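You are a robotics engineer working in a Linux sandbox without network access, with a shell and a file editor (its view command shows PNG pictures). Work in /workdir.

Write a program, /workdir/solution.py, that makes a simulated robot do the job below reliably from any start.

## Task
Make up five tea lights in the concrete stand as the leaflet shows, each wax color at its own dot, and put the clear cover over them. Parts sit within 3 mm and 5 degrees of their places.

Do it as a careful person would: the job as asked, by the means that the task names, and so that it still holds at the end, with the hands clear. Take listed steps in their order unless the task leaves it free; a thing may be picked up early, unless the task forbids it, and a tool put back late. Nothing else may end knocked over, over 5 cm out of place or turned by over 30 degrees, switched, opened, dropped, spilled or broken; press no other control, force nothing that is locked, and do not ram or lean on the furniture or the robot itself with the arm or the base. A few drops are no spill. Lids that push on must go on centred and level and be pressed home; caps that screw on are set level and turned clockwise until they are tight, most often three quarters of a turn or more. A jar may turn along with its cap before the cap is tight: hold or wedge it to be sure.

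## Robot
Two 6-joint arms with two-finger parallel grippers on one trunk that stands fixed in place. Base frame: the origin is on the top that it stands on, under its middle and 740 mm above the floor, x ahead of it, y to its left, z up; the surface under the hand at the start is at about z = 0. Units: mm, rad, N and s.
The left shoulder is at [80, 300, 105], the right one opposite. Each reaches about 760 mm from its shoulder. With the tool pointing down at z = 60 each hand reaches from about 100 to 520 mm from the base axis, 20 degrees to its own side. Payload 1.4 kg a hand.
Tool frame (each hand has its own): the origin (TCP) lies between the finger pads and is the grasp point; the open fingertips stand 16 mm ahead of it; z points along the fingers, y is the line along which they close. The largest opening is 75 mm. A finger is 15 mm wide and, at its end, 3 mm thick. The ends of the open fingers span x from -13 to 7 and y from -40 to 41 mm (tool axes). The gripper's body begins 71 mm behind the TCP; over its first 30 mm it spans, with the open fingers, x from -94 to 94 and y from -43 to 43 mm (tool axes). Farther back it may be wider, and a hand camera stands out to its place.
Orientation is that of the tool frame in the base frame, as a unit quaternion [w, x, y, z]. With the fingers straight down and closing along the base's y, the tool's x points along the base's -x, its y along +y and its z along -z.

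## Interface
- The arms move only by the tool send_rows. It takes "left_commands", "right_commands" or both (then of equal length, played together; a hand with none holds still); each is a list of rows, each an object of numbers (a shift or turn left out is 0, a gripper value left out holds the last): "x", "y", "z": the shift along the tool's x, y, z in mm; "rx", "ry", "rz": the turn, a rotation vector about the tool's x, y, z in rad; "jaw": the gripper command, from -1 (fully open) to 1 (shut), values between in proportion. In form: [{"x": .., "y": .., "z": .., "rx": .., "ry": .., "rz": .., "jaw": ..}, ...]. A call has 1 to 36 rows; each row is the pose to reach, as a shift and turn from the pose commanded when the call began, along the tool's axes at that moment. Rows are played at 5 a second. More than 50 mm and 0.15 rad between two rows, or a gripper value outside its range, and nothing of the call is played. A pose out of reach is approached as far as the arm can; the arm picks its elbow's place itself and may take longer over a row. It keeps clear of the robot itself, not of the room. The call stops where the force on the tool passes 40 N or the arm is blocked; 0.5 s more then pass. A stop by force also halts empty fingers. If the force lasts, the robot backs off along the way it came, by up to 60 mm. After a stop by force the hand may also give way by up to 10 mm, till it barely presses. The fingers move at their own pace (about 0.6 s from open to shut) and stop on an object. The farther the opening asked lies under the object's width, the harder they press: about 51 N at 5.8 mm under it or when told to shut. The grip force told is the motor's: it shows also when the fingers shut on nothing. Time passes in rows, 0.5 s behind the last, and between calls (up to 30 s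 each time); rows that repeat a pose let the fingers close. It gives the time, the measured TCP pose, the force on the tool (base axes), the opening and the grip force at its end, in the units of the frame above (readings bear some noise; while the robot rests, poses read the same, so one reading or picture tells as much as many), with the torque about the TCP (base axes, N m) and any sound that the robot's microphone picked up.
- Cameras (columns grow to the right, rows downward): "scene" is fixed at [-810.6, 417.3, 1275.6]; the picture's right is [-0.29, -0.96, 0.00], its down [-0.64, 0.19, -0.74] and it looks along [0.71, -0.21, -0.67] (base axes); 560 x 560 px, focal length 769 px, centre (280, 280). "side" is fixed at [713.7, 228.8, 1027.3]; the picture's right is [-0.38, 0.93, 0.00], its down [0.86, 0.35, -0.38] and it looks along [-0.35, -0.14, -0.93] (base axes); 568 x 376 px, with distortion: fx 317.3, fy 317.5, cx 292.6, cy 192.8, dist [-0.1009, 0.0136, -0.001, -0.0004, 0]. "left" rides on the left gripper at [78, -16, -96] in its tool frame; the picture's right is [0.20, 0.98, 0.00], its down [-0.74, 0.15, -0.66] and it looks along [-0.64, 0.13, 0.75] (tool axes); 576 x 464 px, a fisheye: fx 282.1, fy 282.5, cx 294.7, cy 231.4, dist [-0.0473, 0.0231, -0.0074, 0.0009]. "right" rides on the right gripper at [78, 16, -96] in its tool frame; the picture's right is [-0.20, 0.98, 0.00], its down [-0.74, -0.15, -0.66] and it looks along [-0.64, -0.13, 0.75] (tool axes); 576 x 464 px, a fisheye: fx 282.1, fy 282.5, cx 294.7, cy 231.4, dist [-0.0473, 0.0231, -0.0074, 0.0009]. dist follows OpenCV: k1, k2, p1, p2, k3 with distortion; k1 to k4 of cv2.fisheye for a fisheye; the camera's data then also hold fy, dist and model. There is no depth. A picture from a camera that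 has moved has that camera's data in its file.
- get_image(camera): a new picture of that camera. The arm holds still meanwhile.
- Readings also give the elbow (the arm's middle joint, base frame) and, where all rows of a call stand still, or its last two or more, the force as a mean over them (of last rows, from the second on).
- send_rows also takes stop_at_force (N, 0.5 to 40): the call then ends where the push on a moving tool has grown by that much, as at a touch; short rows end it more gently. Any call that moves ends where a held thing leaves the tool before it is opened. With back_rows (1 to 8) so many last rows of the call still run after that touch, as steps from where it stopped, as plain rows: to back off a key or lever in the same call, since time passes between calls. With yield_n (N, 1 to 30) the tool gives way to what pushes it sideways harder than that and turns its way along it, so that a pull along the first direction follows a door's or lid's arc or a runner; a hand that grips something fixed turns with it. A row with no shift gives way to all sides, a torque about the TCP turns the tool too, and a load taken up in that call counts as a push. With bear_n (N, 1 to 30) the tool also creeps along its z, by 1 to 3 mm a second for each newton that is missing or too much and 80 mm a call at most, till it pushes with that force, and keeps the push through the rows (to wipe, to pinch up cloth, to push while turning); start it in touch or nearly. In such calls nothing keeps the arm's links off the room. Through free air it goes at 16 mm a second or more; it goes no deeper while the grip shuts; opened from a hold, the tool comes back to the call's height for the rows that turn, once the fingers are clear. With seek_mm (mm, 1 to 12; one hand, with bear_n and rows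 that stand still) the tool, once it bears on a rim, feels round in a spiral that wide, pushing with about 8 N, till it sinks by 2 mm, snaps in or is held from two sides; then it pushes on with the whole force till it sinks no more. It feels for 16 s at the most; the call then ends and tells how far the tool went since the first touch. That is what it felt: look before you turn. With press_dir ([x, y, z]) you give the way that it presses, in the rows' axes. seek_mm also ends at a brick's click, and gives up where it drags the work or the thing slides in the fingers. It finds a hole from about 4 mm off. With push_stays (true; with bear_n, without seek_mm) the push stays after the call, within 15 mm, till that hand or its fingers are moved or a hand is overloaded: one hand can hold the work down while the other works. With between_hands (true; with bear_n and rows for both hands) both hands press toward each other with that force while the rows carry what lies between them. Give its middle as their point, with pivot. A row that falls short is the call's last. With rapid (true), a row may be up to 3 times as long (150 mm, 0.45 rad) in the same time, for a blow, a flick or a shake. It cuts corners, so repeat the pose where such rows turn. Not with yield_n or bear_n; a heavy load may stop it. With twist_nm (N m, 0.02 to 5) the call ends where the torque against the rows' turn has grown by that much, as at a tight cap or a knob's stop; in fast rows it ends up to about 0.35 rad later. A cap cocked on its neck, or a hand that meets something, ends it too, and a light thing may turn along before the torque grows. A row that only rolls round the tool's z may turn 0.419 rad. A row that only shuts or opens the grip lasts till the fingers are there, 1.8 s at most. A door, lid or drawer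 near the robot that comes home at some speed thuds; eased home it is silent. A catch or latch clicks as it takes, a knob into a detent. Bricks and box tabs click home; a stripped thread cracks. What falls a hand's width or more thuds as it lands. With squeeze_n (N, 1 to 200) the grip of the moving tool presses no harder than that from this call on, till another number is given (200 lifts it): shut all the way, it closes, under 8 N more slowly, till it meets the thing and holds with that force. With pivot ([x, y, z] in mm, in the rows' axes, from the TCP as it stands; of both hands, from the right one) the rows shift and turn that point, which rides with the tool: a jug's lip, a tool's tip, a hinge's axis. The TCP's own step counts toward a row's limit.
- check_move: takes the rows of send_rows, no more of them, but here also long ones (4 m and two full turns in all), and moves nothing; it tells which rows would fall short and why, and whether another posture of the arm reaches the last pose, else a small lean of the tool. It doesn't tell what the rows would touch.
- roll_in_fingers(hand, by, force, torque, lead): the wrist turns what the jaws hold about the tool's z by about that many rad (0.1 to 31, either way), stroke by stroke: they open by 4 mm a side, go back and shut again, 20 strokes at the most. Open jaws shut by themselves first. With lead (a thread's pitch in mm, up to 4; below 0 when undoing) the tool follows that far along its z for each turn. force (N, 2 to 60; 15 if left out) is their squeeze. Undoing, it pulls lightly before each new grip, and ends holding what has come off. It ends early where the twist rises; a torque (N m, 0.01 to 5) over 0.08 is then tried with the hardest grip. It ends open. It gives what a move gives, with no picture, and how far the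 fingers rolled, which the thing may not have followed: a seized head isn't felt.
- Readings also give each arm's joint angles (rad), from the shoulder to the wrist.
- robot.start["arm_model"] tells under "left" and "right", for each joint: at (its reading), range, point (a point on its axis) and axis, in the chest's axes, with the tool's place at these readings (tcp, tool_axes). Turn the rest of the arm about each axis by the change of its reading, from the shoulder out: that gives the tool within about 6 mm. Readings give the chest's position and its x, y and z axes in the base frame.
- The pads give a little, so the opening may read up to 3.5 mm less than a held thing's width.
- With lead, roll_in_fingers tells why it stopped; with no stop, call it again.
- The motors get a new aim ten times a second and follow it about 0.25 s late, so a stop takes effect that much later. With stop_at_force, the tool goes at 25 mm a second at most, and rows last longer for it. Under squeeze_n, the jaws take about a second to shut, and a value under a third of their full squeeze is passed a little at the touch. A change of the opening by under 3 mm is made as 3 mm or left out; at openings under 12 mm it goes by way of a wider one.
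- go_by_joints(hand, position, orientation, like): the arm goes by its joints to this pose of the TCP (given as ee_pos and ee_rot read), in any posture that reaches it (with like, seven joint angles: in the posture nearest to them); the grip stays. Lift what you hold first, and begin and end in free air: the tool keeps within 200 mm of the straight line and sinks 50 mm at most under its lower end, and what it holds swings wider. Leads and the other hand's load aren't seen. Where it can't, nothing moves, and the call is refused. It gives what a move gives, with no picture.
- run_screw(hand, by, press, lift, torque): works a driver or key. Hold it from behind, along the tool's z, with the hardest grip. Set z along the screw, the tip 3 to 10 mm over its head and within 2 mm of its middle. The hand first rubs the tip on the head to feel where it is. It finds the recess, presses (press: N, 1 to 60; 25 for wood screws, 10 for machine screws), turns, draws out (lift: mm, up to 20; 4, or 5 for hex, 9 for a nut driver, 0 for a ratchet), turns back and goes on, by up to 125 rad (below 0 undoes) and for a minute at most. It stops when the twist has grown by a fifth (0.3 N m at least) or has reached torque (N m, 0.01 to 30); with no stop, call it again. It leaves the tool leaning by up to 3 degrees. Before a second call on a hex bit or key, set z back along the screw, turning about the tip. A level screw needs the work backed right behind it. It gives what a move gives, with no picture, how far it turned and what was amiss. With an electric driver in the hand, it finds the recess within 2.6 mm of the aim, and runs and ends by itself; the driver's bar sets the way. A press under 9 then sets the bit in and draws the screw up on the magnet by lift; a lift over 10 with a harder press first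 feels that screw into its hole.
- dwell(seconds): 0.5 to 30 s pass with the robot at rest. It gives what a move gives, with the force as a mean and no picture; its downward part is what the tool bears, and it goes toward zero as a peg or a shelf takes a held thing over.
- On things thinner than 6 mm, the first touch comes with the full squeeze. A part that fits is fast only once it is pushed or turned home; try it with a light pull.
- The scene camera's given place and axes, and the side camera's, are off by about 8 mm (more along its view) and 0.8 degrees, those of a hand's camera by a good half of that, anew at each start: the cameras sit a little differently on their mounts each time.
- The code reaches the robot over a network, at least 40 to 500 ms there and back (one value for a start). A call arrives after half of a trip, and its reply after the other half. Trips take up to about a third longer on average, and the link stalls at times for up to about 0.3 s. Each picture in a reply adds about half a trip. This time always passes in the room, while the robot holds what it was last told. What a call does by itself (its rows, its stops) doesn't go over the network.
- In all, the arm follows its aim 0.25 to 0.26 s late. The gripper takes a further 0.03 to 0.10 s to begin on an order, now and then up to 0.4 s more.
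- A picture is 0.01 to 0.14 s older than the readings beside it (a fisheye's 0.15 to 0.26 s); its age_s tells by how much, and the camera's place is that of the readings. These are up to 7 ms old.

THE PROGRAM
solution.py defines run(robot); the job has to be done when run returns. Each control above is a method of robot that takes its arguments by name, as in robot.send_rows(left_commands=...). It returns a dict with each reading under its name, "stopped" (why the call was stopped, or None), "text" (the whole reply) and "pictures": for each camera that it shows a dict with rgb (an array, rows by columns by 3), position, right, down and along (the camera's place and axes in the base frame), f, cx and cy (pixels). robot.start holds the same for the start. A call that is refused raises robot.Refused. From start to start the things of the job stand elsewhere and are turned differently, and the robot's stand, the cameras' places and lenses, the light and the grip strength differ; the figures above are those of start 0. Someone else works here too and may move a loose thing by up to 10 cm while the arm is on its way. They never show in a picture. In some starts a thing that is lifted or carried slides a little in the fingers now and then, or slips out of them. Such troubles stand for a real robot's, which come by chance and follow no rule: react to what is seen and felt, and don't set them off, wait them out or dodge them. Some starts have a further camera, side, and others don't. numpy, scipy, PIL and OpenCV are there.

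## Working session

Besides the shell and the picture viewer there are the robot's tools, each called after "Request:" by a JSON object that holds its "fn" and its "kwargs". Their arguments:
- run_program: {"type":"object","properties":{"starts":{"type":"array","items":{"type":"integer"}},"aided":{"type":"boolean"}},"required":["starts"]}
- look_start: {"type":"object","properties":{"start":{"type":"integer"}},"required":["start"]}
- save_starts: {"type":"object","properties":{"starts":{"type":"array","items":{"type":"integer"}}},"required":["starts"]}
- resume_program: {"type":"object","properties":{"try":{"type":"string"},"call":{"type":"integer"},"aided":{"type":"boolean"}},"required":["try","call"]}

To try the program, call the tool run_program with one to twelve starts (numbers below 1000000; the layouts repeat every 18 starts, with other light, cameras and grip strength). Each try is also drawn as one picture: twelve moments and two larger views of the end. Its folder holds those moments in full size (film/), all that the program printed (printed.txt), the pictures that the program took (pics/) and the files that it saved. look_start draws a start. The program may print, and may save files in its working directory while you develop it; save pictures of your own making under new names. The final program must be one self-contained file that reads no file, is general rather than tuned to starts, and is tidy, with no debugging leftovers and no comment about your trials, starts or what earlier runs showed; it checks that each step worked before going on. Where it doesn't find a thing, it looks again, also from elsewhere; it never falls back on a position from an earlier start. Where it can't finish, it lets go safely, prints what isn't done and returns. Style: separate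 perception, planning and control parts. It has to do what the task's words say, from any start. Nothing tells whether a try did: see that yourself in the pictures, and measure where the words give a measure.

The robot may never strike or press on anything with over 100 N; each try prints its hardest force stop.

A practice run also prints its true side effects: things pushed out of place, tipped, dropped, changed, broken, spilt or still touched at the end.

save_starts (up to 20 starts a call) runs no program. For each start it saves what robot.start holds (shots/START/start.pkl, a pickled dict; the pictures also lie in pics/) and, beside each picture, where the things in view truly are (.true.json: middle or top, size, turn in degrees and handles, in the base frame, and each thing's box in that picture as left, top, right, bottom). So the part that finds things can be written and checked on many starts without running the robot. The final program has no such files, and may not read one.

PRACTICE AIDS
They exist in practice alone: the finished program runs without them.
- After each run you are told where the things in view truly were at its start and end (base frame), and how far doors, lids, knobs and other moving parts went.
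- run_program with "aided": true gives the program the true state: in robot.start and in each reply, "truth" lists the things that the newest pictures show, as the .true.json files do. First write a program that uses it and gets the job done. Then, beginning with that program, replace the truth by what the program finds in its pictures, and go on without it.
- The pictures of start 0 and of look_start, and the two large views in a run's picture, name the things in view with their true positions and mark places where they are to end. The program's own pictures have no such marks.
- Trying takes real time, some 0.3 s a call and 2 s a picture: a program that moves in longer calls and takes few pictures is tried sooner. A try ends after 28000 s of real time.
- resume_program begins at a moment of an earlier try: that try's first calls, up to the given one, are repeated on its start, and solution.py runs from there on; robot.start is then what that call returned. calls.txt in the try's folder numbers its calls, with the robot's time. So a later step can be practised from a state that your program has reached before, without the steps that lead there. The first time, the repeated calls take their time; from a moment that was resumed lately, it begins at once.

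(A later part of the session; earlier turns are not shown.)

```bash
cd /workdir; ls runs/003_start2; cut -c1-330 runs/003_start2/out.txt; cat runs/003_start2/calls.txt | head -5
```

```text
calls.txt
film
film.png
log.pkl
out.txt
pics
printed.txt
solution.py
gbj t 1.0 [381.5 198.3 126.3] [-0.23  0.23 -0.34] [0.269, 0.424, 0.0, 1.304, 1.417, 1.566, 0.264] [-2.7, 1.6, -2.8] None [] 0.6
taken dict_keys(['stopped', 'text', 'taken', 'pictures']) 1.2763495445251465
{'stopped': None, 'text': 'left hand would fall short: row 1 (row 1: joint 4 at its end (1 is at the shoulder); short by 251.0 mm and 0.0 rad; no clear posture reaches the last pose from here)', 'left hand would fall short': 'row 1 (row 1: joint 4 at its end (1 is at the shoulder); short by 251.0 mm and 0.0 rad; no clear posture
+x t 2.1 [380.  198.4 128.3] [-0.34  0.23 -0.34] [0.271, 0.417, 0.0, 1.306, 1.421, 1.566, 0.265] [3.1, -1.4, 1.7] None [] 1.9
+x t 3.1 [377.9 199.4 128.7] [-0.23  0.34 -0.23] [0.269, 0.412, 0.0, 1.312, 1.422, 1.566, 0.265] [-7.0, 2.0, -4.0] None [] 2.4
+x t 4.0 [378.  198.9 128.8] [-0.34  0.34 -0.23] [0.271, 0.412, 0.0, 1.312, 1.421, 1.566, 0.265] [1.7, 0.3, 0.1] None [] 2.9
+x t 4.8 [376.5 199.4 128.3] [-0.23  0.34 -0.23] [0.271, 0.407, 0.0, 1.321, 1.419, 1.566, 0.265] [3.5, -1.1, 0.5] None [] 3.4
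+x t 5.6 [375.2 199.4 129.2] [-0.23  0.34 -0.23] [0.271, 0.401, 0.0, 1.326, 1.419, 1.566, 0.267] [2.9, -0.3, 1.2] None [] 3.8
-x t 6.5 [375.2 199.4 129.2] [-0.23  0.34 -0.23] [0.271, 0.401, 0.0, 1.326, 1.419, 1.566, 0.265] [1.5, 0.3, -0.3] None [] 4.4
-x t 7.3 [375.7 199.6 129.5] [-0.23  0.34 -0.23] [0.271, 0.401, 0.0, 1.325, 1.419, 1.566, 0.265] [-1.8, 0.8, -1.3] None [] 4.8
-x t 8.1 [376.7 199.6 130. ] [-0.34  0.11 -0.23] [0.271, 0.401, 0.0, 1.319, 1.421, 1.566, 0.265] [-3.7, 1.1, -1.4] None [] 5.3
-x t 9.0 [378.2 199.2 131. ] [-0.34 -0.11 -0.23] [0.269, 0.405, 0.0, 1.312, 1.422, 1.566, 0.265] [-2.4, 0.9, -1.0] None [] 5.7
-x t 9.8 [379.3 199.1 130.3] [-0.34 -0.11 -0.23] [0.269, 0.41, 0.0, 1.307, 1.421, 1.566, 0.265] [-2.4, 0.7, -0.9] None [] 6.2
-x t 10.6 [380.4 198.8 130.9] [-0.34 -0.11 -0.23] [0.269, 0.415, 0.0, 1.297, 1.426, 1.566, 0.265] [-2.8, 0.5, -2.4] None [] 6.9
-x t 11.5 [380.5 198.8 130.9] [-0.34 -0.11 -0.23] [0.269, 0.415, 0.0, 1.297, 1.424, 1.566, 0.265] [-2.7, 1.1, -0.9] None [] 7.4
-x t 12.3 [382.6 198.3 131.4] [-0.34 -0.11 -0.23] [0.269, 0.424, 0.0, 1.283, 1.431, 1.566, 0.265] [-3.5, -0.1, -2.0] None [] 7.9
dwell t 14.9 [382.8 198.3 131.5] [-0.34 -0.23 -0.23] [0.269, 0.424, 0.0, 1.283, 1.429, 1.566, 0.265] [-2.3, -0.3, -0.5] None [] 9.1
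dwell t 17.6 [382.8 198.3 131.5] [-0.34 -0.23 -0.23] [0.269, 0.424, 0.0, 1.283, 1.429, 1.566, 0.265] [-2.6, 0.6, -1.3] None [] 10.4
+y t 18.4 [383.  198.5 131.5] [-0.34 -0.23 -0.11] [0.267, 0.424, 0.0, 1.283, 1.429, 1.566, 0.265] [-0.3, -0.7, 0.8] None [] 11.0
+y t 19.2 [383.  199.2 131.6] [-0.34 -0.23  0.  ] [0.265, 0.422, 0.0, 1.283, 1.429, 1.566, 0.265] [2.4, -1.4, 0.8] None [] 11.4
+y t 20.1 [383.6 200.6 131.6] [-0.34 -0.34  0.  ] [0.262, 0.422, 0.0, 1.285, 1.429, 1.566, 0.262] [5.0, -2.8, 2.6] None [] 11.9
+y t 20.9 [383.2 200.6 131.2] [-0.34 -0.11  0.  ] [0.262, 0.424, 0.0, 1.285, 1.429, 1.566, 0.262] [0.8, -0.6, 1.8] None [] 12.4
+y t 21.7 [383.1 202.  131. ] [-0.34 -0.11  0.11] [0.258, 0.424, 0.0, 1.286, 1.429, 1.566, 0.26] [0.5, -1.4, 1.1] None [] 12.8
-y t 22.6 [383.1 202.  131. ] [-0.34 -0.11  0.11] [0.258, 0.424, 0.0, 1.286, 1.429, 1.566, 0.26] [0.6, -1.3, 1.2] None [] 13.3
-y t 23.4 [383.  201.6 131. ] [-0.34 -0.11  0.  ] [0.26, 0.424, 0.0, 1.286, 1.429, 1.566, 0.26] [0.6, -0.1, 0.0] None [] 13.8
-y t 24.2 [382.8 201.  130.6] [-0.34  0.   -0.11] [0.262, 0.424, 0.0, 1.286, 1.429, 1.566, 0.26] [0.6, 0.1, 1.4] None [] 14.4
-y t 25.1 [382.7 200.5 130.6] [-0.34  0.   -0.11] [0.264, 0.424, 0.0, 1.286, 1.429, 1.566, 0.262] [0.4, 0.2, 0.9] None [] 14.8
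-y t 25.9 [382.6 200.1 130.8] [-0.34  0.   -0.11] [0.264, 0.424, 0.0, 1.286, 1.429, 1.566, 0.262] [1.4, 0.0, 0.4] None [] 15.3
-y t 26.7 [382.6 200.2 130.8] [-0.34  0.   -0.11] [0.264, 0.424, 0.0, 1.286, 1.429, 1.566, 0.262] [-0.3, 0.4, -0.1] None [] 15.7
-y t 27.6 [382.2 198.9 130.5] [-0.34  0.   -0.11] [0.267, 0.424, 0.0, 1.286, 1.429, 1.566, 0.265] [-1.5, 1.6, -0.9] None [] 16.2
-y t 28.4 [381.7 197.8 130.4] [-0.34  0.11 -0.11] [0.271, 0.424, 0.0, 1.286, 1.429, 1.566, 0.269] [-6.9, 3.0, -3.0] None [] 16.7
dwell t 31.0 [381.9 197.8 130.5] [-0.34  0.   -0.11] [0.271, 0.424, 0.0, 1.286, 1.429, 1.566, 0.269] [-2.3, 0.8, -1.3] None [] 18.0
dwell t 33.6 [381.9 197.7 130.5] [-0.34  0.   -0.11] [0.271, 0.424, 0.0, 1.286, 1.429, 1.566, 0.269] [-1.4, 0.8, -0.1] None [] 19.5
+z t 34.5 [381.9 197.7 130.5] [-0.34  0.   -0.23] [0.271, 0.424, 0.0, 1.286, 1.429, 1.566, 0.269] [-1.8, 1.4, -0.3] None [] 20.0
+z t 35.3 [382.2 197.6 130.3] [-0.34 -0.11 -0.23] [0.271, 0.426, 0.0, 1.286, 1.428, 1.566, 0.269] [-1.4, 0.8, 0.3] None [] 20.4
+z t 36.1 [383.  197.3 130.3] [-0.34 -0.23 -0.23] [0.271, 0.424, 0.0, 1.286, 1.426, 1.566, 0.269] [-0.7, 0.3, 0.7] None [] 20.9
+z t 37.0 [382.8 197.5 128.6] [-0.23 -0.11 -0.23] [0.271, 0.424, 0.0, 1.293, 1.419, 1.566, 0.269] [1.5, 0.5, 0.6] None [] 21.4
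+z t 37.8 [382.9 197.5 127.8] [-0.23 -0.11 -0.23] [0.271, 0.424, 0.0, 1.297, 1.417, 1.566, 0.269] [0.5, 0.5, 1.2] None [] 21.9
-z t 38.7 [382.9 197.5 127.8] [-0.23 -0.11 -0.23] [0.271, 0.424, 0.0, 1.297, 1.417, 1.566, 0.269] [0.9, 1.0, 1.1] None [] 22.3
-z t 39.5 [382.7 197.5 127.8] [-0.23 -0.11 -0.23] [0.271, 0.424, 0.0, 1.297, 1.417, 1.566, 0.269] [-1.1, 1.0, -0.4] None [] 22.8
-z t 40.3 [382.2 197.1 128.3] [-0.23  0.   -0.23] [0.272, 0.426, 0.0, 1.293, 1.421, 1.566, 0.269] [-8.6, 3.8, -5.2] None [] 23.2
-z t 41.2 [382.4 197.5 129.3] [-0.23 -0.11 -0.23] [0.271, 0.426, 0.0, 1.292, 1.422, 1.566, 0.269] [-2.3, 1.8, -1.5] None [] 23.7
-z t 42.0 [382.4 197.2 130.2] [-0.23 -0.11 -0.23] [0.271, 0.426, 0.0, 1.286, 1.428, 1.566, 0.269] [-2.6, 0.5, -0.4] None [] 24.2
-z t 42.8 [382.5 197.1 130.7] [-0.23 -0.11 -0.23] [0.272, 0.428, 0.0, 1.281, 1.431, 1.566, 0.269] [-8.7, 4.3, -3.7] None [] 24.7
-z t 43.6 [383.2 196.9 132.6] [-0.23 -0.11 -0.23] [0.271, 0.429, 0.0, 1.271, 1.438, 1.566, 0.269] [-2.1, 1.7, -1.3] None [] 25.1
-z t 44.5 [382.7 196.4 133. ] [-0.23  0.   -0.23] [0.274, 0.429, 0.0, 1.271, 1.44, 1.566, 0.271] [-1.7, 1.0, -2.1] None [] 25.5
dwell t 47.1 [382.8 196.4 133. ] [-0.23 -0.11 -0.23] [0.274, 0.429, 0.0, 1.271, 1.44, 1.566, 0.271] [-1.8, 0.6, -0.8] None [] 26.8
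dwell t 49.7 [382.8 196.3 133. ] [-0.23 -0.11 -0.23] [0.274, 0.429, 0.0, 1.271, 1.44, 1.566, 0.271] [-2.2, 0.2, 0.0] None [] 28.2
1 1.0 s go_by_joints
2 1.1 s get_image
3 1.3 s check_move
4 2.1 s send_rows
5 3.1 s send_rows
```

```bash
cd /workdir
cat > base.py <<'E'
import numpy as np
from scipy.spatial.transform import Rotation as Rot
DOWN=np.diag([-1.,1,-1])
def rx(a): c,s=np.cos(a),np.sin(a); return np.array([[1,0,0],[0,c,-s],[0,s,c]])
def ry(a): c,s=np.cos(a),np.sin(a); return np.array([[c,0,s],[0,1,0],[-s,0,c]])
def rz(a): c,s=np.cos(a),np.sin(a); return np.array([[c,-s,0],[s,c,0],[0,0,1]])
def rv(v): return Rot.from_rotvec(v).as_matrix()
def logr(R): return Rot.from_matrix(R).as_rotvec()
def quat(R):
    q=Rot.from_matrix(R).as_quat(); return [float(q[3]),*map(float,q[:3])]
def pose(r,h):
    q=r[h+'_ee_rot']; return np.array(r[h+'_ee_pos']),Rot.from_quat([*q[1:],q[0]]).as_matrix()
BASE={'left':np.array([60.,300,0]),'right':np.array([60.,-300,0])}
LIM=np.array([[-2.5,2.5],[-1.5,2.03],[0.25,3.03],[-1.52,1.52],[-1.5,1.5],[-2.03,2.03]])
def fk(h,q):
    # q: yaw, shoulder, elbow, pitch, wrist yaw, roll
    R=rz(q[0]); p=BASE[h]+R@[20,0,105]
    R=R@ry(q[1]); p=p+R@[0,0,264]
    R=R@ry(q[2]); p=p+R@[-60,0,245]
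    R=R@ry(q[3]); p=p+R@[0,0,74]
    R=R@rx(q[4])@rz(q[5])
    return p+R@[44,0,166.3],R
def ik(h,p,R):
    W=p-R@[44,0,166.3]-BASE[h]
    q0=np.arctan2(W[1],W[0]); Rl=rz(-q0)@R; z=Rl[:,2]
    q4=-np.arcsin(np.clip(z[1],-1,1)); a=np.arctan2(z[0],z[2])%(2*np.pi)
    M=(ry(a)@rx(q4)).T@Rl; q5=np.arctan2(M[1,0],M[0,0])
    r=np.hypot(W[0],W[1])-20-74*np.sin(a); z=W[2]-105-74*np.cos(a)
    L2=np.hypot(245,60); d=np.hypot(r,z); c=(d*d-264**2-L2**2)/(2*264*L2)
    if abs(c)>1: return None
    e=np.arccos(c); q1=np.arctan2(r,z)-np.arctan2(L2*np.sin(e),264+L2*np.cos(e)); q2=e+np.arctan2(60,245)
    q=np.array([q0,q1,q2,a-q1-q2,q4,q5])
    return q if np.all(q>=LIM[:,0]) and np.all(q<=LIM[:,1]) else None
def tool(yaw,pitch=0.): return rz(yaw)@ry(-pitch)@DOWN
class Cam:
    def __init__(s,pic):
        s.p=np.array(pic['position'],float); R=np.array([pic['right'],pic['down'],pic['along']],float).T
        U,_,V=np.linalg.svd(R); s.R=U@V
        s.f=np.array([pic['f'],pic.get('fy',pic['f'])]); s.c=np.array([pic['cx'],pic['cy']]); s.model=pic.get('model'); s.k=np.array(pic.get('dist',[0]*5),float)
    def pc(s,X):
        if s.model=='fisheye':
            r=np.hypot(X[...,0],X[...,1])+1e-12; t=np.arctan2(r,X[...,2]); t2=t*t; k=s.k
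            return X[...,:2]*((t*(1+t2*(k[0]+t2*(k[1]+t2*(k[2]+t2*k[3])))))/r)[...,None]*s.f+s.c
        x=X[...,0]/X[...,2]; y=X[...,1]/X[...,2]; r2=x*x+y*y; k=s.k; g=1+r2*(k[0]+r2*(k[1]+r2*k[4]))
        return np.stack([x*g+2*k[2]*x*y+k[3]*(r2+2*x*x),y*g+k[2]*(r2+2*y*y)+2*k[3]*x*y],-1)*s.f+s.c
    def proj(s,P): return s.pc((np.asarray(P,float)-s.p)@s.R)
    def ray(s,uv):
        m=(np.asarray(uv,float)-s.c)/s.f
        if s.model=='fisheye':
            td=np.hypot(m[...,0],m[...,1])+1e-12; t=td.copy(); k=s.k
            for _ in range(8):
                t2=t*t; t=td/(1+t2*(k[0]+t2*(k[1]+t2*(k[2]+t2*k[3]))))
            d=np.concatenate([m*(np.sin(t)/td)[...,None],np.cos(t)[...,None]],-1)
        else:
            x=m.copy()
            for _ in range(10):
                d=np.concatenate([x,np.ones_like(x[...,:1])],-1); x=x+m-(s.pc(d)-s.c)/s.f
            d=np.concatenate([x,np.ones_like(x[...,:1])],-1); d/=np.linalg.norm(d,axis=-1,keepdims=True)
        return d@s.R.T
    def hit(s,uv,z):
        d=s.ray(uv); return s.p+d*((z-s.p[2])/d[...,2])[...,None]
E
python3 - <<'E'
from base import *
import pickle
np.set_printoptions(precision=3,suppress=True,linewidth=160)
for s in (0,5):
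  d=pickle.load(open(f'shots/{s}/start.pkl','rb'))
  for h in('left','right'):
    p,R=pose(d,h); q=ik(h,p,R); print(q,d[h+'_joint angles'],fk(h,q)[0]-p if q is not None else None)
E
cat > solution.py <<'E'
import sys; sys.path.insert(0,'/workdir')
E
cat base.py > solution.py; cat >> solution.py <<'E'
import pickle
def run(robot):
    log=[]; rng=np.random.default_rng(0)
    T={t['name']:t for t in robot.start['truth']}
    st=np.array(T['concrete tea light stand']['centre'])
    h='left'; n=0
    while n<45:
        p=np.array([st[0]+rng.uniform(-130,100),st[1]+rng.uniform(0,160),rng.uniform(90,220)])
        d=p-BASE[h]; R=tool(np.arctan2(d[1],d[0])+rng.uniform(-1.3,1.3),rng.uniform(-0.4,0.4))
        if ik(h,p,R) is None: continue
        if (p+R@[78,0,-96])[2]<100: continue
        try: r=robot.go_by_joints(hand=h,position=p.tolist(),orientation=quat(R))
        except robot.Refused as e: print(e); continue
        r=robot.dwell(seconds=0.5)
        im=robot.get_image(camera=h)
        log.append(dict(p=p,R=R,r=r,im=im)); n+=1
    pickle.dump(log,open('log.pkl','wb'))
E
```

```text
[-0.007  0.451  1.316  1.395  0.004 -0.009] [0.007, 0.45, 0.0, 1.316, 1.395, 1.567, 0.009] [ 0.  0. -0.]
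[ 0.209  0.447  1.288  1.435 -0.004  0.207] [0.209, 0.447, 0.0, 1.288, 1.435, 1.566, 0.208] [0. 0. 0.]
[-0.007  0.451  1.344  1.367  0.006 -0.007] [0.007, 0.452, 0.0, 1.342, 1.368, 1.566, 0.009] [ 0.  0. -0.]
[ 0.012 -0.355  1.929  1.092  0.004  0.022] [0.01, -0.356, 0.0, 1.93, 1.091, 1.574, 0.021] [ 0.  0. -0.]
```

Request:
{"fn": "run_program", "kwargs": {"starts": [2,9], "aided": true}}

```text
start 2: the program ran to its end; ended at 113 s after 135 calls; force stops 0; side effects: none; picture: runs/004_start2/film.png
truly, at the start (base frame, mm): concrete tea light stand middle [389.0, 176.0, 9.0], turned -136.0 degrees; tea light cup middle [640.0, 392.0, 11.0], turned -82.0 degrees; tea light cup middle [339.0, 343.0, 11.0], turned 24.0 degrees; tea light cup middle [686.0, 288.0, 11.0], turned -132.0 degrees; tea light cup middle [416.0, 311.0, 11.0], turned -20.0 degrees; tea light cup middle [440.0, 501.0, 11.0], turned -42.0 degrees; tea light wick middle [336.0, 274.0, 16.0], turned 134.0 degrees; tea light wick middle [605.0, 196.0, 16.0], turned 3.0 degrees; tea light wick middle [281.0, 172.0, 16.0], turned 179.0 degrees; tea light wick middle [252.0, 298.0, 16.0], turned 3.0 degrees; tea light wick middle [184.0, 9.0, 16.0], turned -173.0 degrees; pink wax blank middle [217.0, 245.0, 10.0], turned 141.0 degrees; yellow wax blank middle [198.0, 86.0, 10.0], turned -162.0 degrees; green wax blank middle [295.0, -76.0, 10.0], turned 136.0 degrees; blue wax blank middle [250.0, -31.0, 10.0], turned 153.0 degrees; purple wax blank middle [168.0, -116.0, 10.0], turned 40.0 degrees
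truly, at the end (base frame, mm): concrete tea light stand middle [389.0, 176.0, 9.0], turned -136.0 degrees; tea light cup middle [640.0, 392.0, 11.0], turned -82.0 degrees; tea light cup middle [339.0, 343.0, 11.0], turned 24.0 degrees; tea light cup middle [686.0, 288.0, 11.0], turned -132.0 degrees; tea light cup middle [416.0, 311.0, 11.0], turned -20.0 degrees; tea light cup middle [440.0, 501.0, 11.0], turned -42.0 degrees; tea light wick middle [336.0, 274.0, 16.0], turned 134.0 degrees; tea light wick middle [605.0, 196.0, 16.0], turned 3.0 degrees; tea light wick middle [281.0, 172.0, 16.0], turned 179.0 degrees; tea light wick middle [252.0, 298.0, 16.0], turned 3.0 degrees; pink wax blank middle [217.0, 245.0, 10.0], turned 141.0 degrees; yellow wax blank middle [198.0, 86.0, 10.0], turned -162.0 degrees; green wax blank middle [295.0, -76.0, 10.0], turned 136.0 degrees; blue wax blank middle [250.0, -31.0, 10.0], turned 153.0 degrees; purple wax blank middle [168.0, -116.0, 10.0], turned 40.0 degrees; clear dust cover middle [461.0, 120.0, 21.0], turned -133.0 degrees

start 9: the program ran to its end; ended at 122 s after 135 calls; force stops 0; side effects: none; picture: runs/004_start9/film.png
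truly, at the start (base frame, mm): concrete tea light stand middle [425.0, 179.0, 9.0], turned -137.0 degrees; tea light cup middle [305.0, 317.0, 11.0], turned -132.0 degrees; tea light cup middle [667.0, 403.0, 11.0], turned 108.0 degrees; tea light cup middle [383.0, 404.0, 11.0], turned 58.0 degrees; tea light cup middle [403.0, 312.0, 11.0], turned 140.0 degrees; tea light cup middle [578.0, 311.0, 11.0], turned 83.0 degrees; tea light wick middle [533.0, 518.0, 16.0], turned -163.0 degrees; tea light wick middle [260.0, 166.0, 16.0], turned 72.0 degrees; tea light wick middle [209.0, 173.0, 16.0], turned 31.0 degrees; tea light wick middle [232.0, 214.0, 16.0], turned 2.0 degrees; tea light wick middle [327.0, -21.0, 16.0], turned -122.0 degrees; pink wax blank middle [232.0, -18.0, 10.0], turned -88.0 degrees; yellow wax blank middle [80.0, -83.0, 10.0], turned 172.0 degrees; green wax blank middle [275.0, -101.0, 10.0], turned -84.0 degrees; blue wax blank middle [323.0, -226.0, 10.0], turned -175.0 degrees; purple wax blank middle [349.0, 245.0, 10.0], turned 55.0 degrees
truly, at the end (base frame, mm): concrete tea light stand middle [425.0, 179.0, 9.0], turned -137.0 degrees; tea light cup middle [305.0, 317.0, 11.0], turned -132.0 degrees; tea light cup middle [667.0, 403.0, 11.0], turned 108.0 degrees; tea light cup middle [383.0, 404.0, 11.0], turned 58.0 degrees; tea light cup middle [403.0, 312.0, 11.0], turned 140.0 degrees; tea light cup middle [578.0, 311.0, 11.0], turned 83.0 degrees; tea light wick middle [533.0, 518.0, 16.0], turned -163.0 degrees; tea light wick middle [260.0, 166.0, 16.0], turned 72.0 degrees; tea light wick middle [209.0, 173.0, 16.0], turned 31.0 degrees; tea light wick middle [232.0, 214.0, 16.0], turned 2.0 degrees; tea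 light wick middle [327.0, -21.0, 16.0], turned -122.0 degrees; pink wax blank middle [232.0, -18.0, 10.0], turned -88.0 degrees; yellow wax blank middle [80.0, -83.0, 10.0], turned 172.0 degrees; green wax blank middle [275.0, -101.0, 10.0], turned -84.0 degrees; blue wax blank middle [323.0, -226.0, 10.0], turned -175.0 degrees; purple wax blank middle [349.0, 245.0, 10.0], turned 55.0 degrees
```

```bash
cd /workdir; ls runs/004_start2/pics | head -5; cat > boxpose.py <<'E'
from base import *
from scipy.optimize import least_squares
import copy
def corners(t):
    c=np.array(t['centre']); s=np.array(t['size'])/2
    G=np.array([[a,b,d] for a in(-1,1) for b in(-1,1) for d in(-1,1)])*s
    return c+G@rz(np.radians(t['yaw'])).T
def boxpose(cam,things):
    th=[t for t in things if 'box' in t and t['tilt']==0 and 'leaf' not in t['name']]
    th=[t for t in th if np.all(((corners(t)-cam.p)@cam.R[:,2])/np.linalg.norm(corners(t)-cam.p,axis=1)>0.4)]
    if len(th)<4: return None,0,0
    C=np.array([corners(t) for t in th]); B=np.array([t['box'] for t in th],float)
    c=copy.copy(cam)
    def res(x):
        c.p=cam.p+x[:3]; c.R=rv(x[3:])@cam.R
        uv=c.proj(C); return (np.concatenate([uv.min(1),uv.max(1)],1)-B).ravel()
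    o=least_squares(res,np.zeros(6),loss='soft_l1',x_scale=[1,1,1,.01,.01,.01]); r=res(o.x)
    return c,np.sqrt(np.mean(r**2)),len(th)
if __name__=='__main__':
  import pickle,sys
  np.set_printoptions(precision=1,suppress=True,linewidth=160)
  L=pickle.load(open(sys.argv[1],'rb'))
  print(L[0]['im'].keys())
  for e in L[:24]:
    cam=Cam(e['im']['pictures']['left']); c,rms,n=boxpose(cam,e['im']['truth'])
    if c is None: continue
    p,R=pose(e['r'],'left'); dR=c.R@cam.R.T; pt=c.p+dR@(p-cam.p)
    print(n,round(rms,2),'cam',c.p-cam.p,'rot',np.degrees(logr(dR)),'rot tool',R.T@np.degrees(logr(dR)),'tcp',pt-p,'cmd err',p-e['p'],'q',np.degrees(ik('left',p,R)).round())
E
python3 boxpose.py runs/004_start2/log.pkl
```

```text
000_left.json
000_left.png
000_right.json
000_right.png
000_scene.json
dict_keys(['stopped', 'text', 'taken', 'truth', 'pictures'])
```

```bash
cd /workdir; python3 - <<'E'
import pickle
L=pickle.load(open('runs/004_start2/log.pkl','rb'))
print(L[0]['im']['truth'][:2]); print(L[0]['im']['pictures']['left'].keys()); print(len(L[0]['r']['truth']))
E
ls runs/004_start2/pics | tail -4; ls pics | head
```

```text
[{'name': 'concrete tea light stand', 'centre': [389.0, 176.0, 9.0], 'size': [252.0, 58.0, 18.0], 'yaw': -136.0, 'tilt': 0, 'foot_top_z': [0.0, 18.0]}, {'name': 'tea light cup', 'centre': [640.0, 392.0, 11.0], 'size': [41.0, 41.0, 22.0], 'yaw': -82.0, 'tilt': 0, 'foot_top_z': [0.0, 22.0]}]
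dict_keys(['position', 'right', 'down', 'along', 'f', 'cx', 'cy', 'fy', 'dist', 'model', 'age_s', 'rgb'])
16
152_left.json
152_left.png
155_left.json
155_left.png
```

```bash
cd /workdir; python3 - <<'E'
import pickle,cv2,numpy as np
L=pickle.load(open('runs/004_start2/log.pkl','rb'))
ims=[e['im']['pictures']['left']['rgb'][:,:,::-1] for e in L[:12]]
M=np.vstack([np.hstack(ims[i:i+3]) for i in range(0,12,3)])
cv2.imwrite('tmp/a.png',M)
E
```

```text
(no output)
```

View /workdir/tmp/a.png

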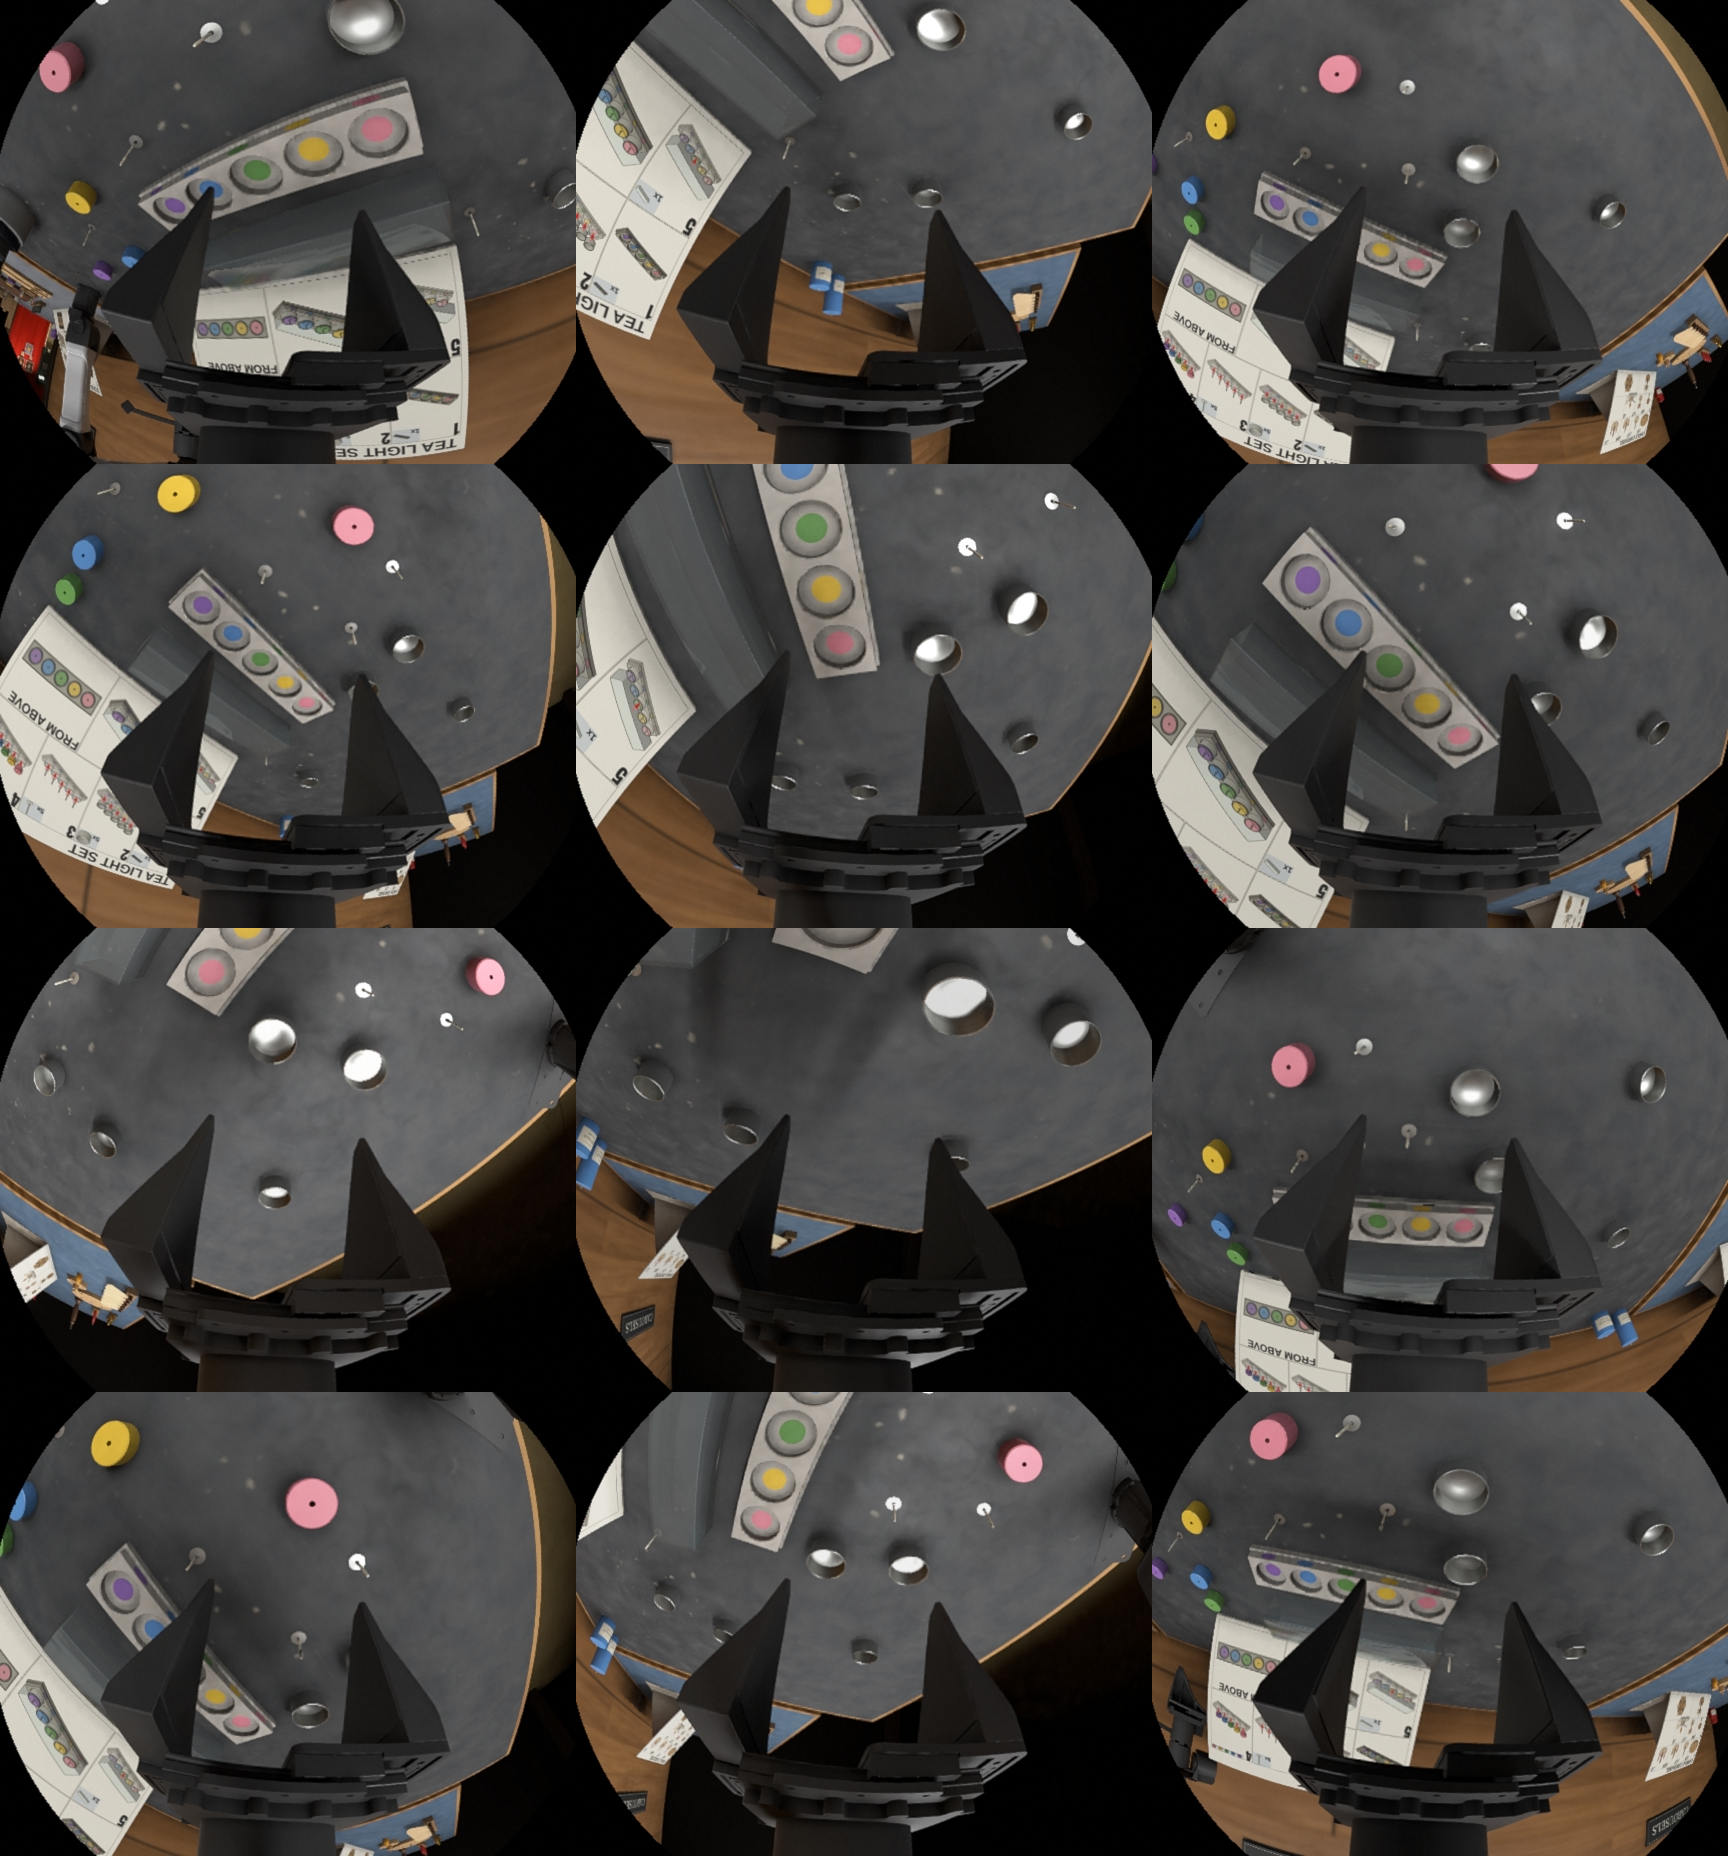

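```bash
cd /workdir; python3 - <<'E'
from boxpose import *
import pickle,json
np.set_printoptions(precision=1,suppress=True,linewidth=160)
for s in range(18):
  d=pickle.load(open(f'shots/{s}/start.pkl','rb'))
  o=''
  for h in('left','right','scene'):
    cam=Cam(d['pictures'][h]); c,rms,n=boxpose(cam,json.load(open(f'shots/{s}/pics/000_{h}.true.json'))['things'])
    if c is None: continue
    dR=c.R@cam.R.T
    if h=='scene': o+=f' | scene {rms:.1f} {c.p-cam.p} {np.degrees(logr(dR))}'; continue
    p,R=pose(d,h); pt=c.p+dR@(p-cam.p)
    o+=f' | {h[0]} {n} {rms:.1f} rot{np.degrees(logr(dR))} tcp{pt-p}'
  print(s,o)
E
```

```text
0  | l 10 3.1 rot[ 1.5  3.5 -0.4] tcp[ 1.3 -0.1  6.5] | r 7 13.3 rot[ 0.9 -1.2 -1.3] tcp[2.3 8.3 6.8] | scene 2.0 [ 3.9 24.  38.2] [ 0.4  1.4 -0.5]
1  | l 8 3.1 rot[ 6.4 -6.   0.2] tcp[-11.9 -17.5  19.7] | r 6 2.0 rot[-3.5 -1.9 -0.6] tcp[-3.9  9.  21. ] | scene 3.1 [-4.5 -5.4 26.8] [ 1.1  0.8 -0.3]
2  | l 8 5.1 rot[0.9 0.7 0.5] tcp[-4.4  1.9 10.3] | scene 3.7 [16.9 29.  34.2] [0.  0.  0.1]
3  | l 5 2.2 rot[ 0.5 -2.4  0.7] tcp[-2.  -6.3  5.1] | scene 4.0 [13.7 -9.1 -0.1] [ 0.4  0.2 -0.6]
4  | l 9 12.0 rot[1.8 0.4 4.6] tcp[ 1.6 -3.7  8.2] | r 6 1.8 rot[3.5 1.8 1.1] tcp[  0.6 -15.4  11.6] | scene 3.0 [14.4 13.8  9.9] [-0.5  1.5 -0.1]
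5  | l 7 6.8 rot[1.3 5.4 2.3] tcp[  3.7 -10.   19.1] | scene 3.6 [31.9 -4.3 61.6] [-0.7  1.9  0. ]
6  | l 7 3.5 rot[-0.4  4.6  2.7] tcp[ 0.8  4.6 10.1] | r 6 3.5 rot[-0.9 -1.8  1.9] tcp[-2.6  1.6  5.4] | scene 3.5 [-24.6  19.3  57.8] [-1.7 -2.6  0.6]
7  | l 9 10.4 rot[ 0.8 -2.5  2.3] tcp[ 3.6 -8.   3. ] | r 6 1.6 rot[ 6.   5.9 -2.8] tcp[ 11.6 -13.2 -10. ] | scene 3.7 [-0.5 17.2 17.4] [-0.5  0.1 -0.4]
8  | l 6 6.9 rot[ 0.5 -2.5  3.3] tcp[-14.9  -3.3   7. ] | r 7 2.5 rot[-0.9 -1.2  0.9] tcp[-0.9  5.8 16.6] | scene 2.9 [ 1.6 -7.1 20.6] [ 0.8  0.8 -1. ]
9  | l 8 10.1 rot[1.8 2.9 2. ] tcp[ 9.7 -4.7 17.2] | scene 3.7 [-19.2  -1.8  23. ] [-0.4  0.4 -0. ]
10  | l 8 10.4 rot[ 0.8  0.5 -2.8] tcp[ 1.2 -0.   0. ] | r 4 3.8 rot[-2.1 -0.6 -1.6] tcp[-4.4  5.8  5.6] | scene 3.0 [18.6 11.9 39.6] [-1.7  1.5 -1.1]
11  | l 5 2.7 rot[-2.9  5.4  0.5] tcp[ 1.  19.1 -2.2] | r 6 10.0 rot[-0.3 -3.2  0.3] tcp[  7.4  -1.1 -10.3] | scene 2.5 [-0.4  8.1 32. ] [-0.1 -1.8  1. ]
12  | l 7 4.5 rot[-1.8 -0.5  4.3] tcp[-1.1  7.4 -0.7] | r 4 1.9 rot[5.1 8.  0.5] tcp[ 18.   -3.7 -45.3] | scene 2.6 [ 7.5 43.2 61.7] [-2.5  0.6  0.5]
13  | l 7 9.5 rot[ 3.6 -6.7 -6.6] tcp[-20.1  -2.9  -3.5] | scene 3.5 [ 8.7  3.7 12.9] [-0.1  0.   0.2]
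14  | l 8 5.2 rot[-1.3  3.3 -2.3] tcp[ 8.9 -7.8  1. ] | r 5 2.5 rot[ 3.9  3.6 -2.3] tcp[-2.8 -8.7 13.5] | scene 2.7 [-20.6   0.8  10.7] [ 0.1 -0.9  0.7]
15  | l 8 5.8 rot[ 3.3 -0.6 -0.2] tcp[  0.7 -10.  -21.6] | scene 3.6 [-23.8  31.2  34.9] [-0.5  0.3 -0.7]
16  | l 4 7.8 rot[ 2.6 -6.3  0.2] tcp[-13.6 -16.7  20.7] | r 6 4.8 rot[ 4.1  0.5 -3.9] tcp[-3.8 -4.1  6. ] | scene 4.1 [  4.7 -13.4  36.1] [ 1.3  1.  -0.1]
17  | l 7 9.9 rot[ 0.2 -0.3 -2. ] tcp[ 2.1 -3.5 -4.2] | r 5 4.4 rot[-0.4  4.6  0.5] tcp[52.7 27.5 29. ] | scene 2.8 [-29.7  -1.   11.4] [ 0.1 -1.7  0.7]
```

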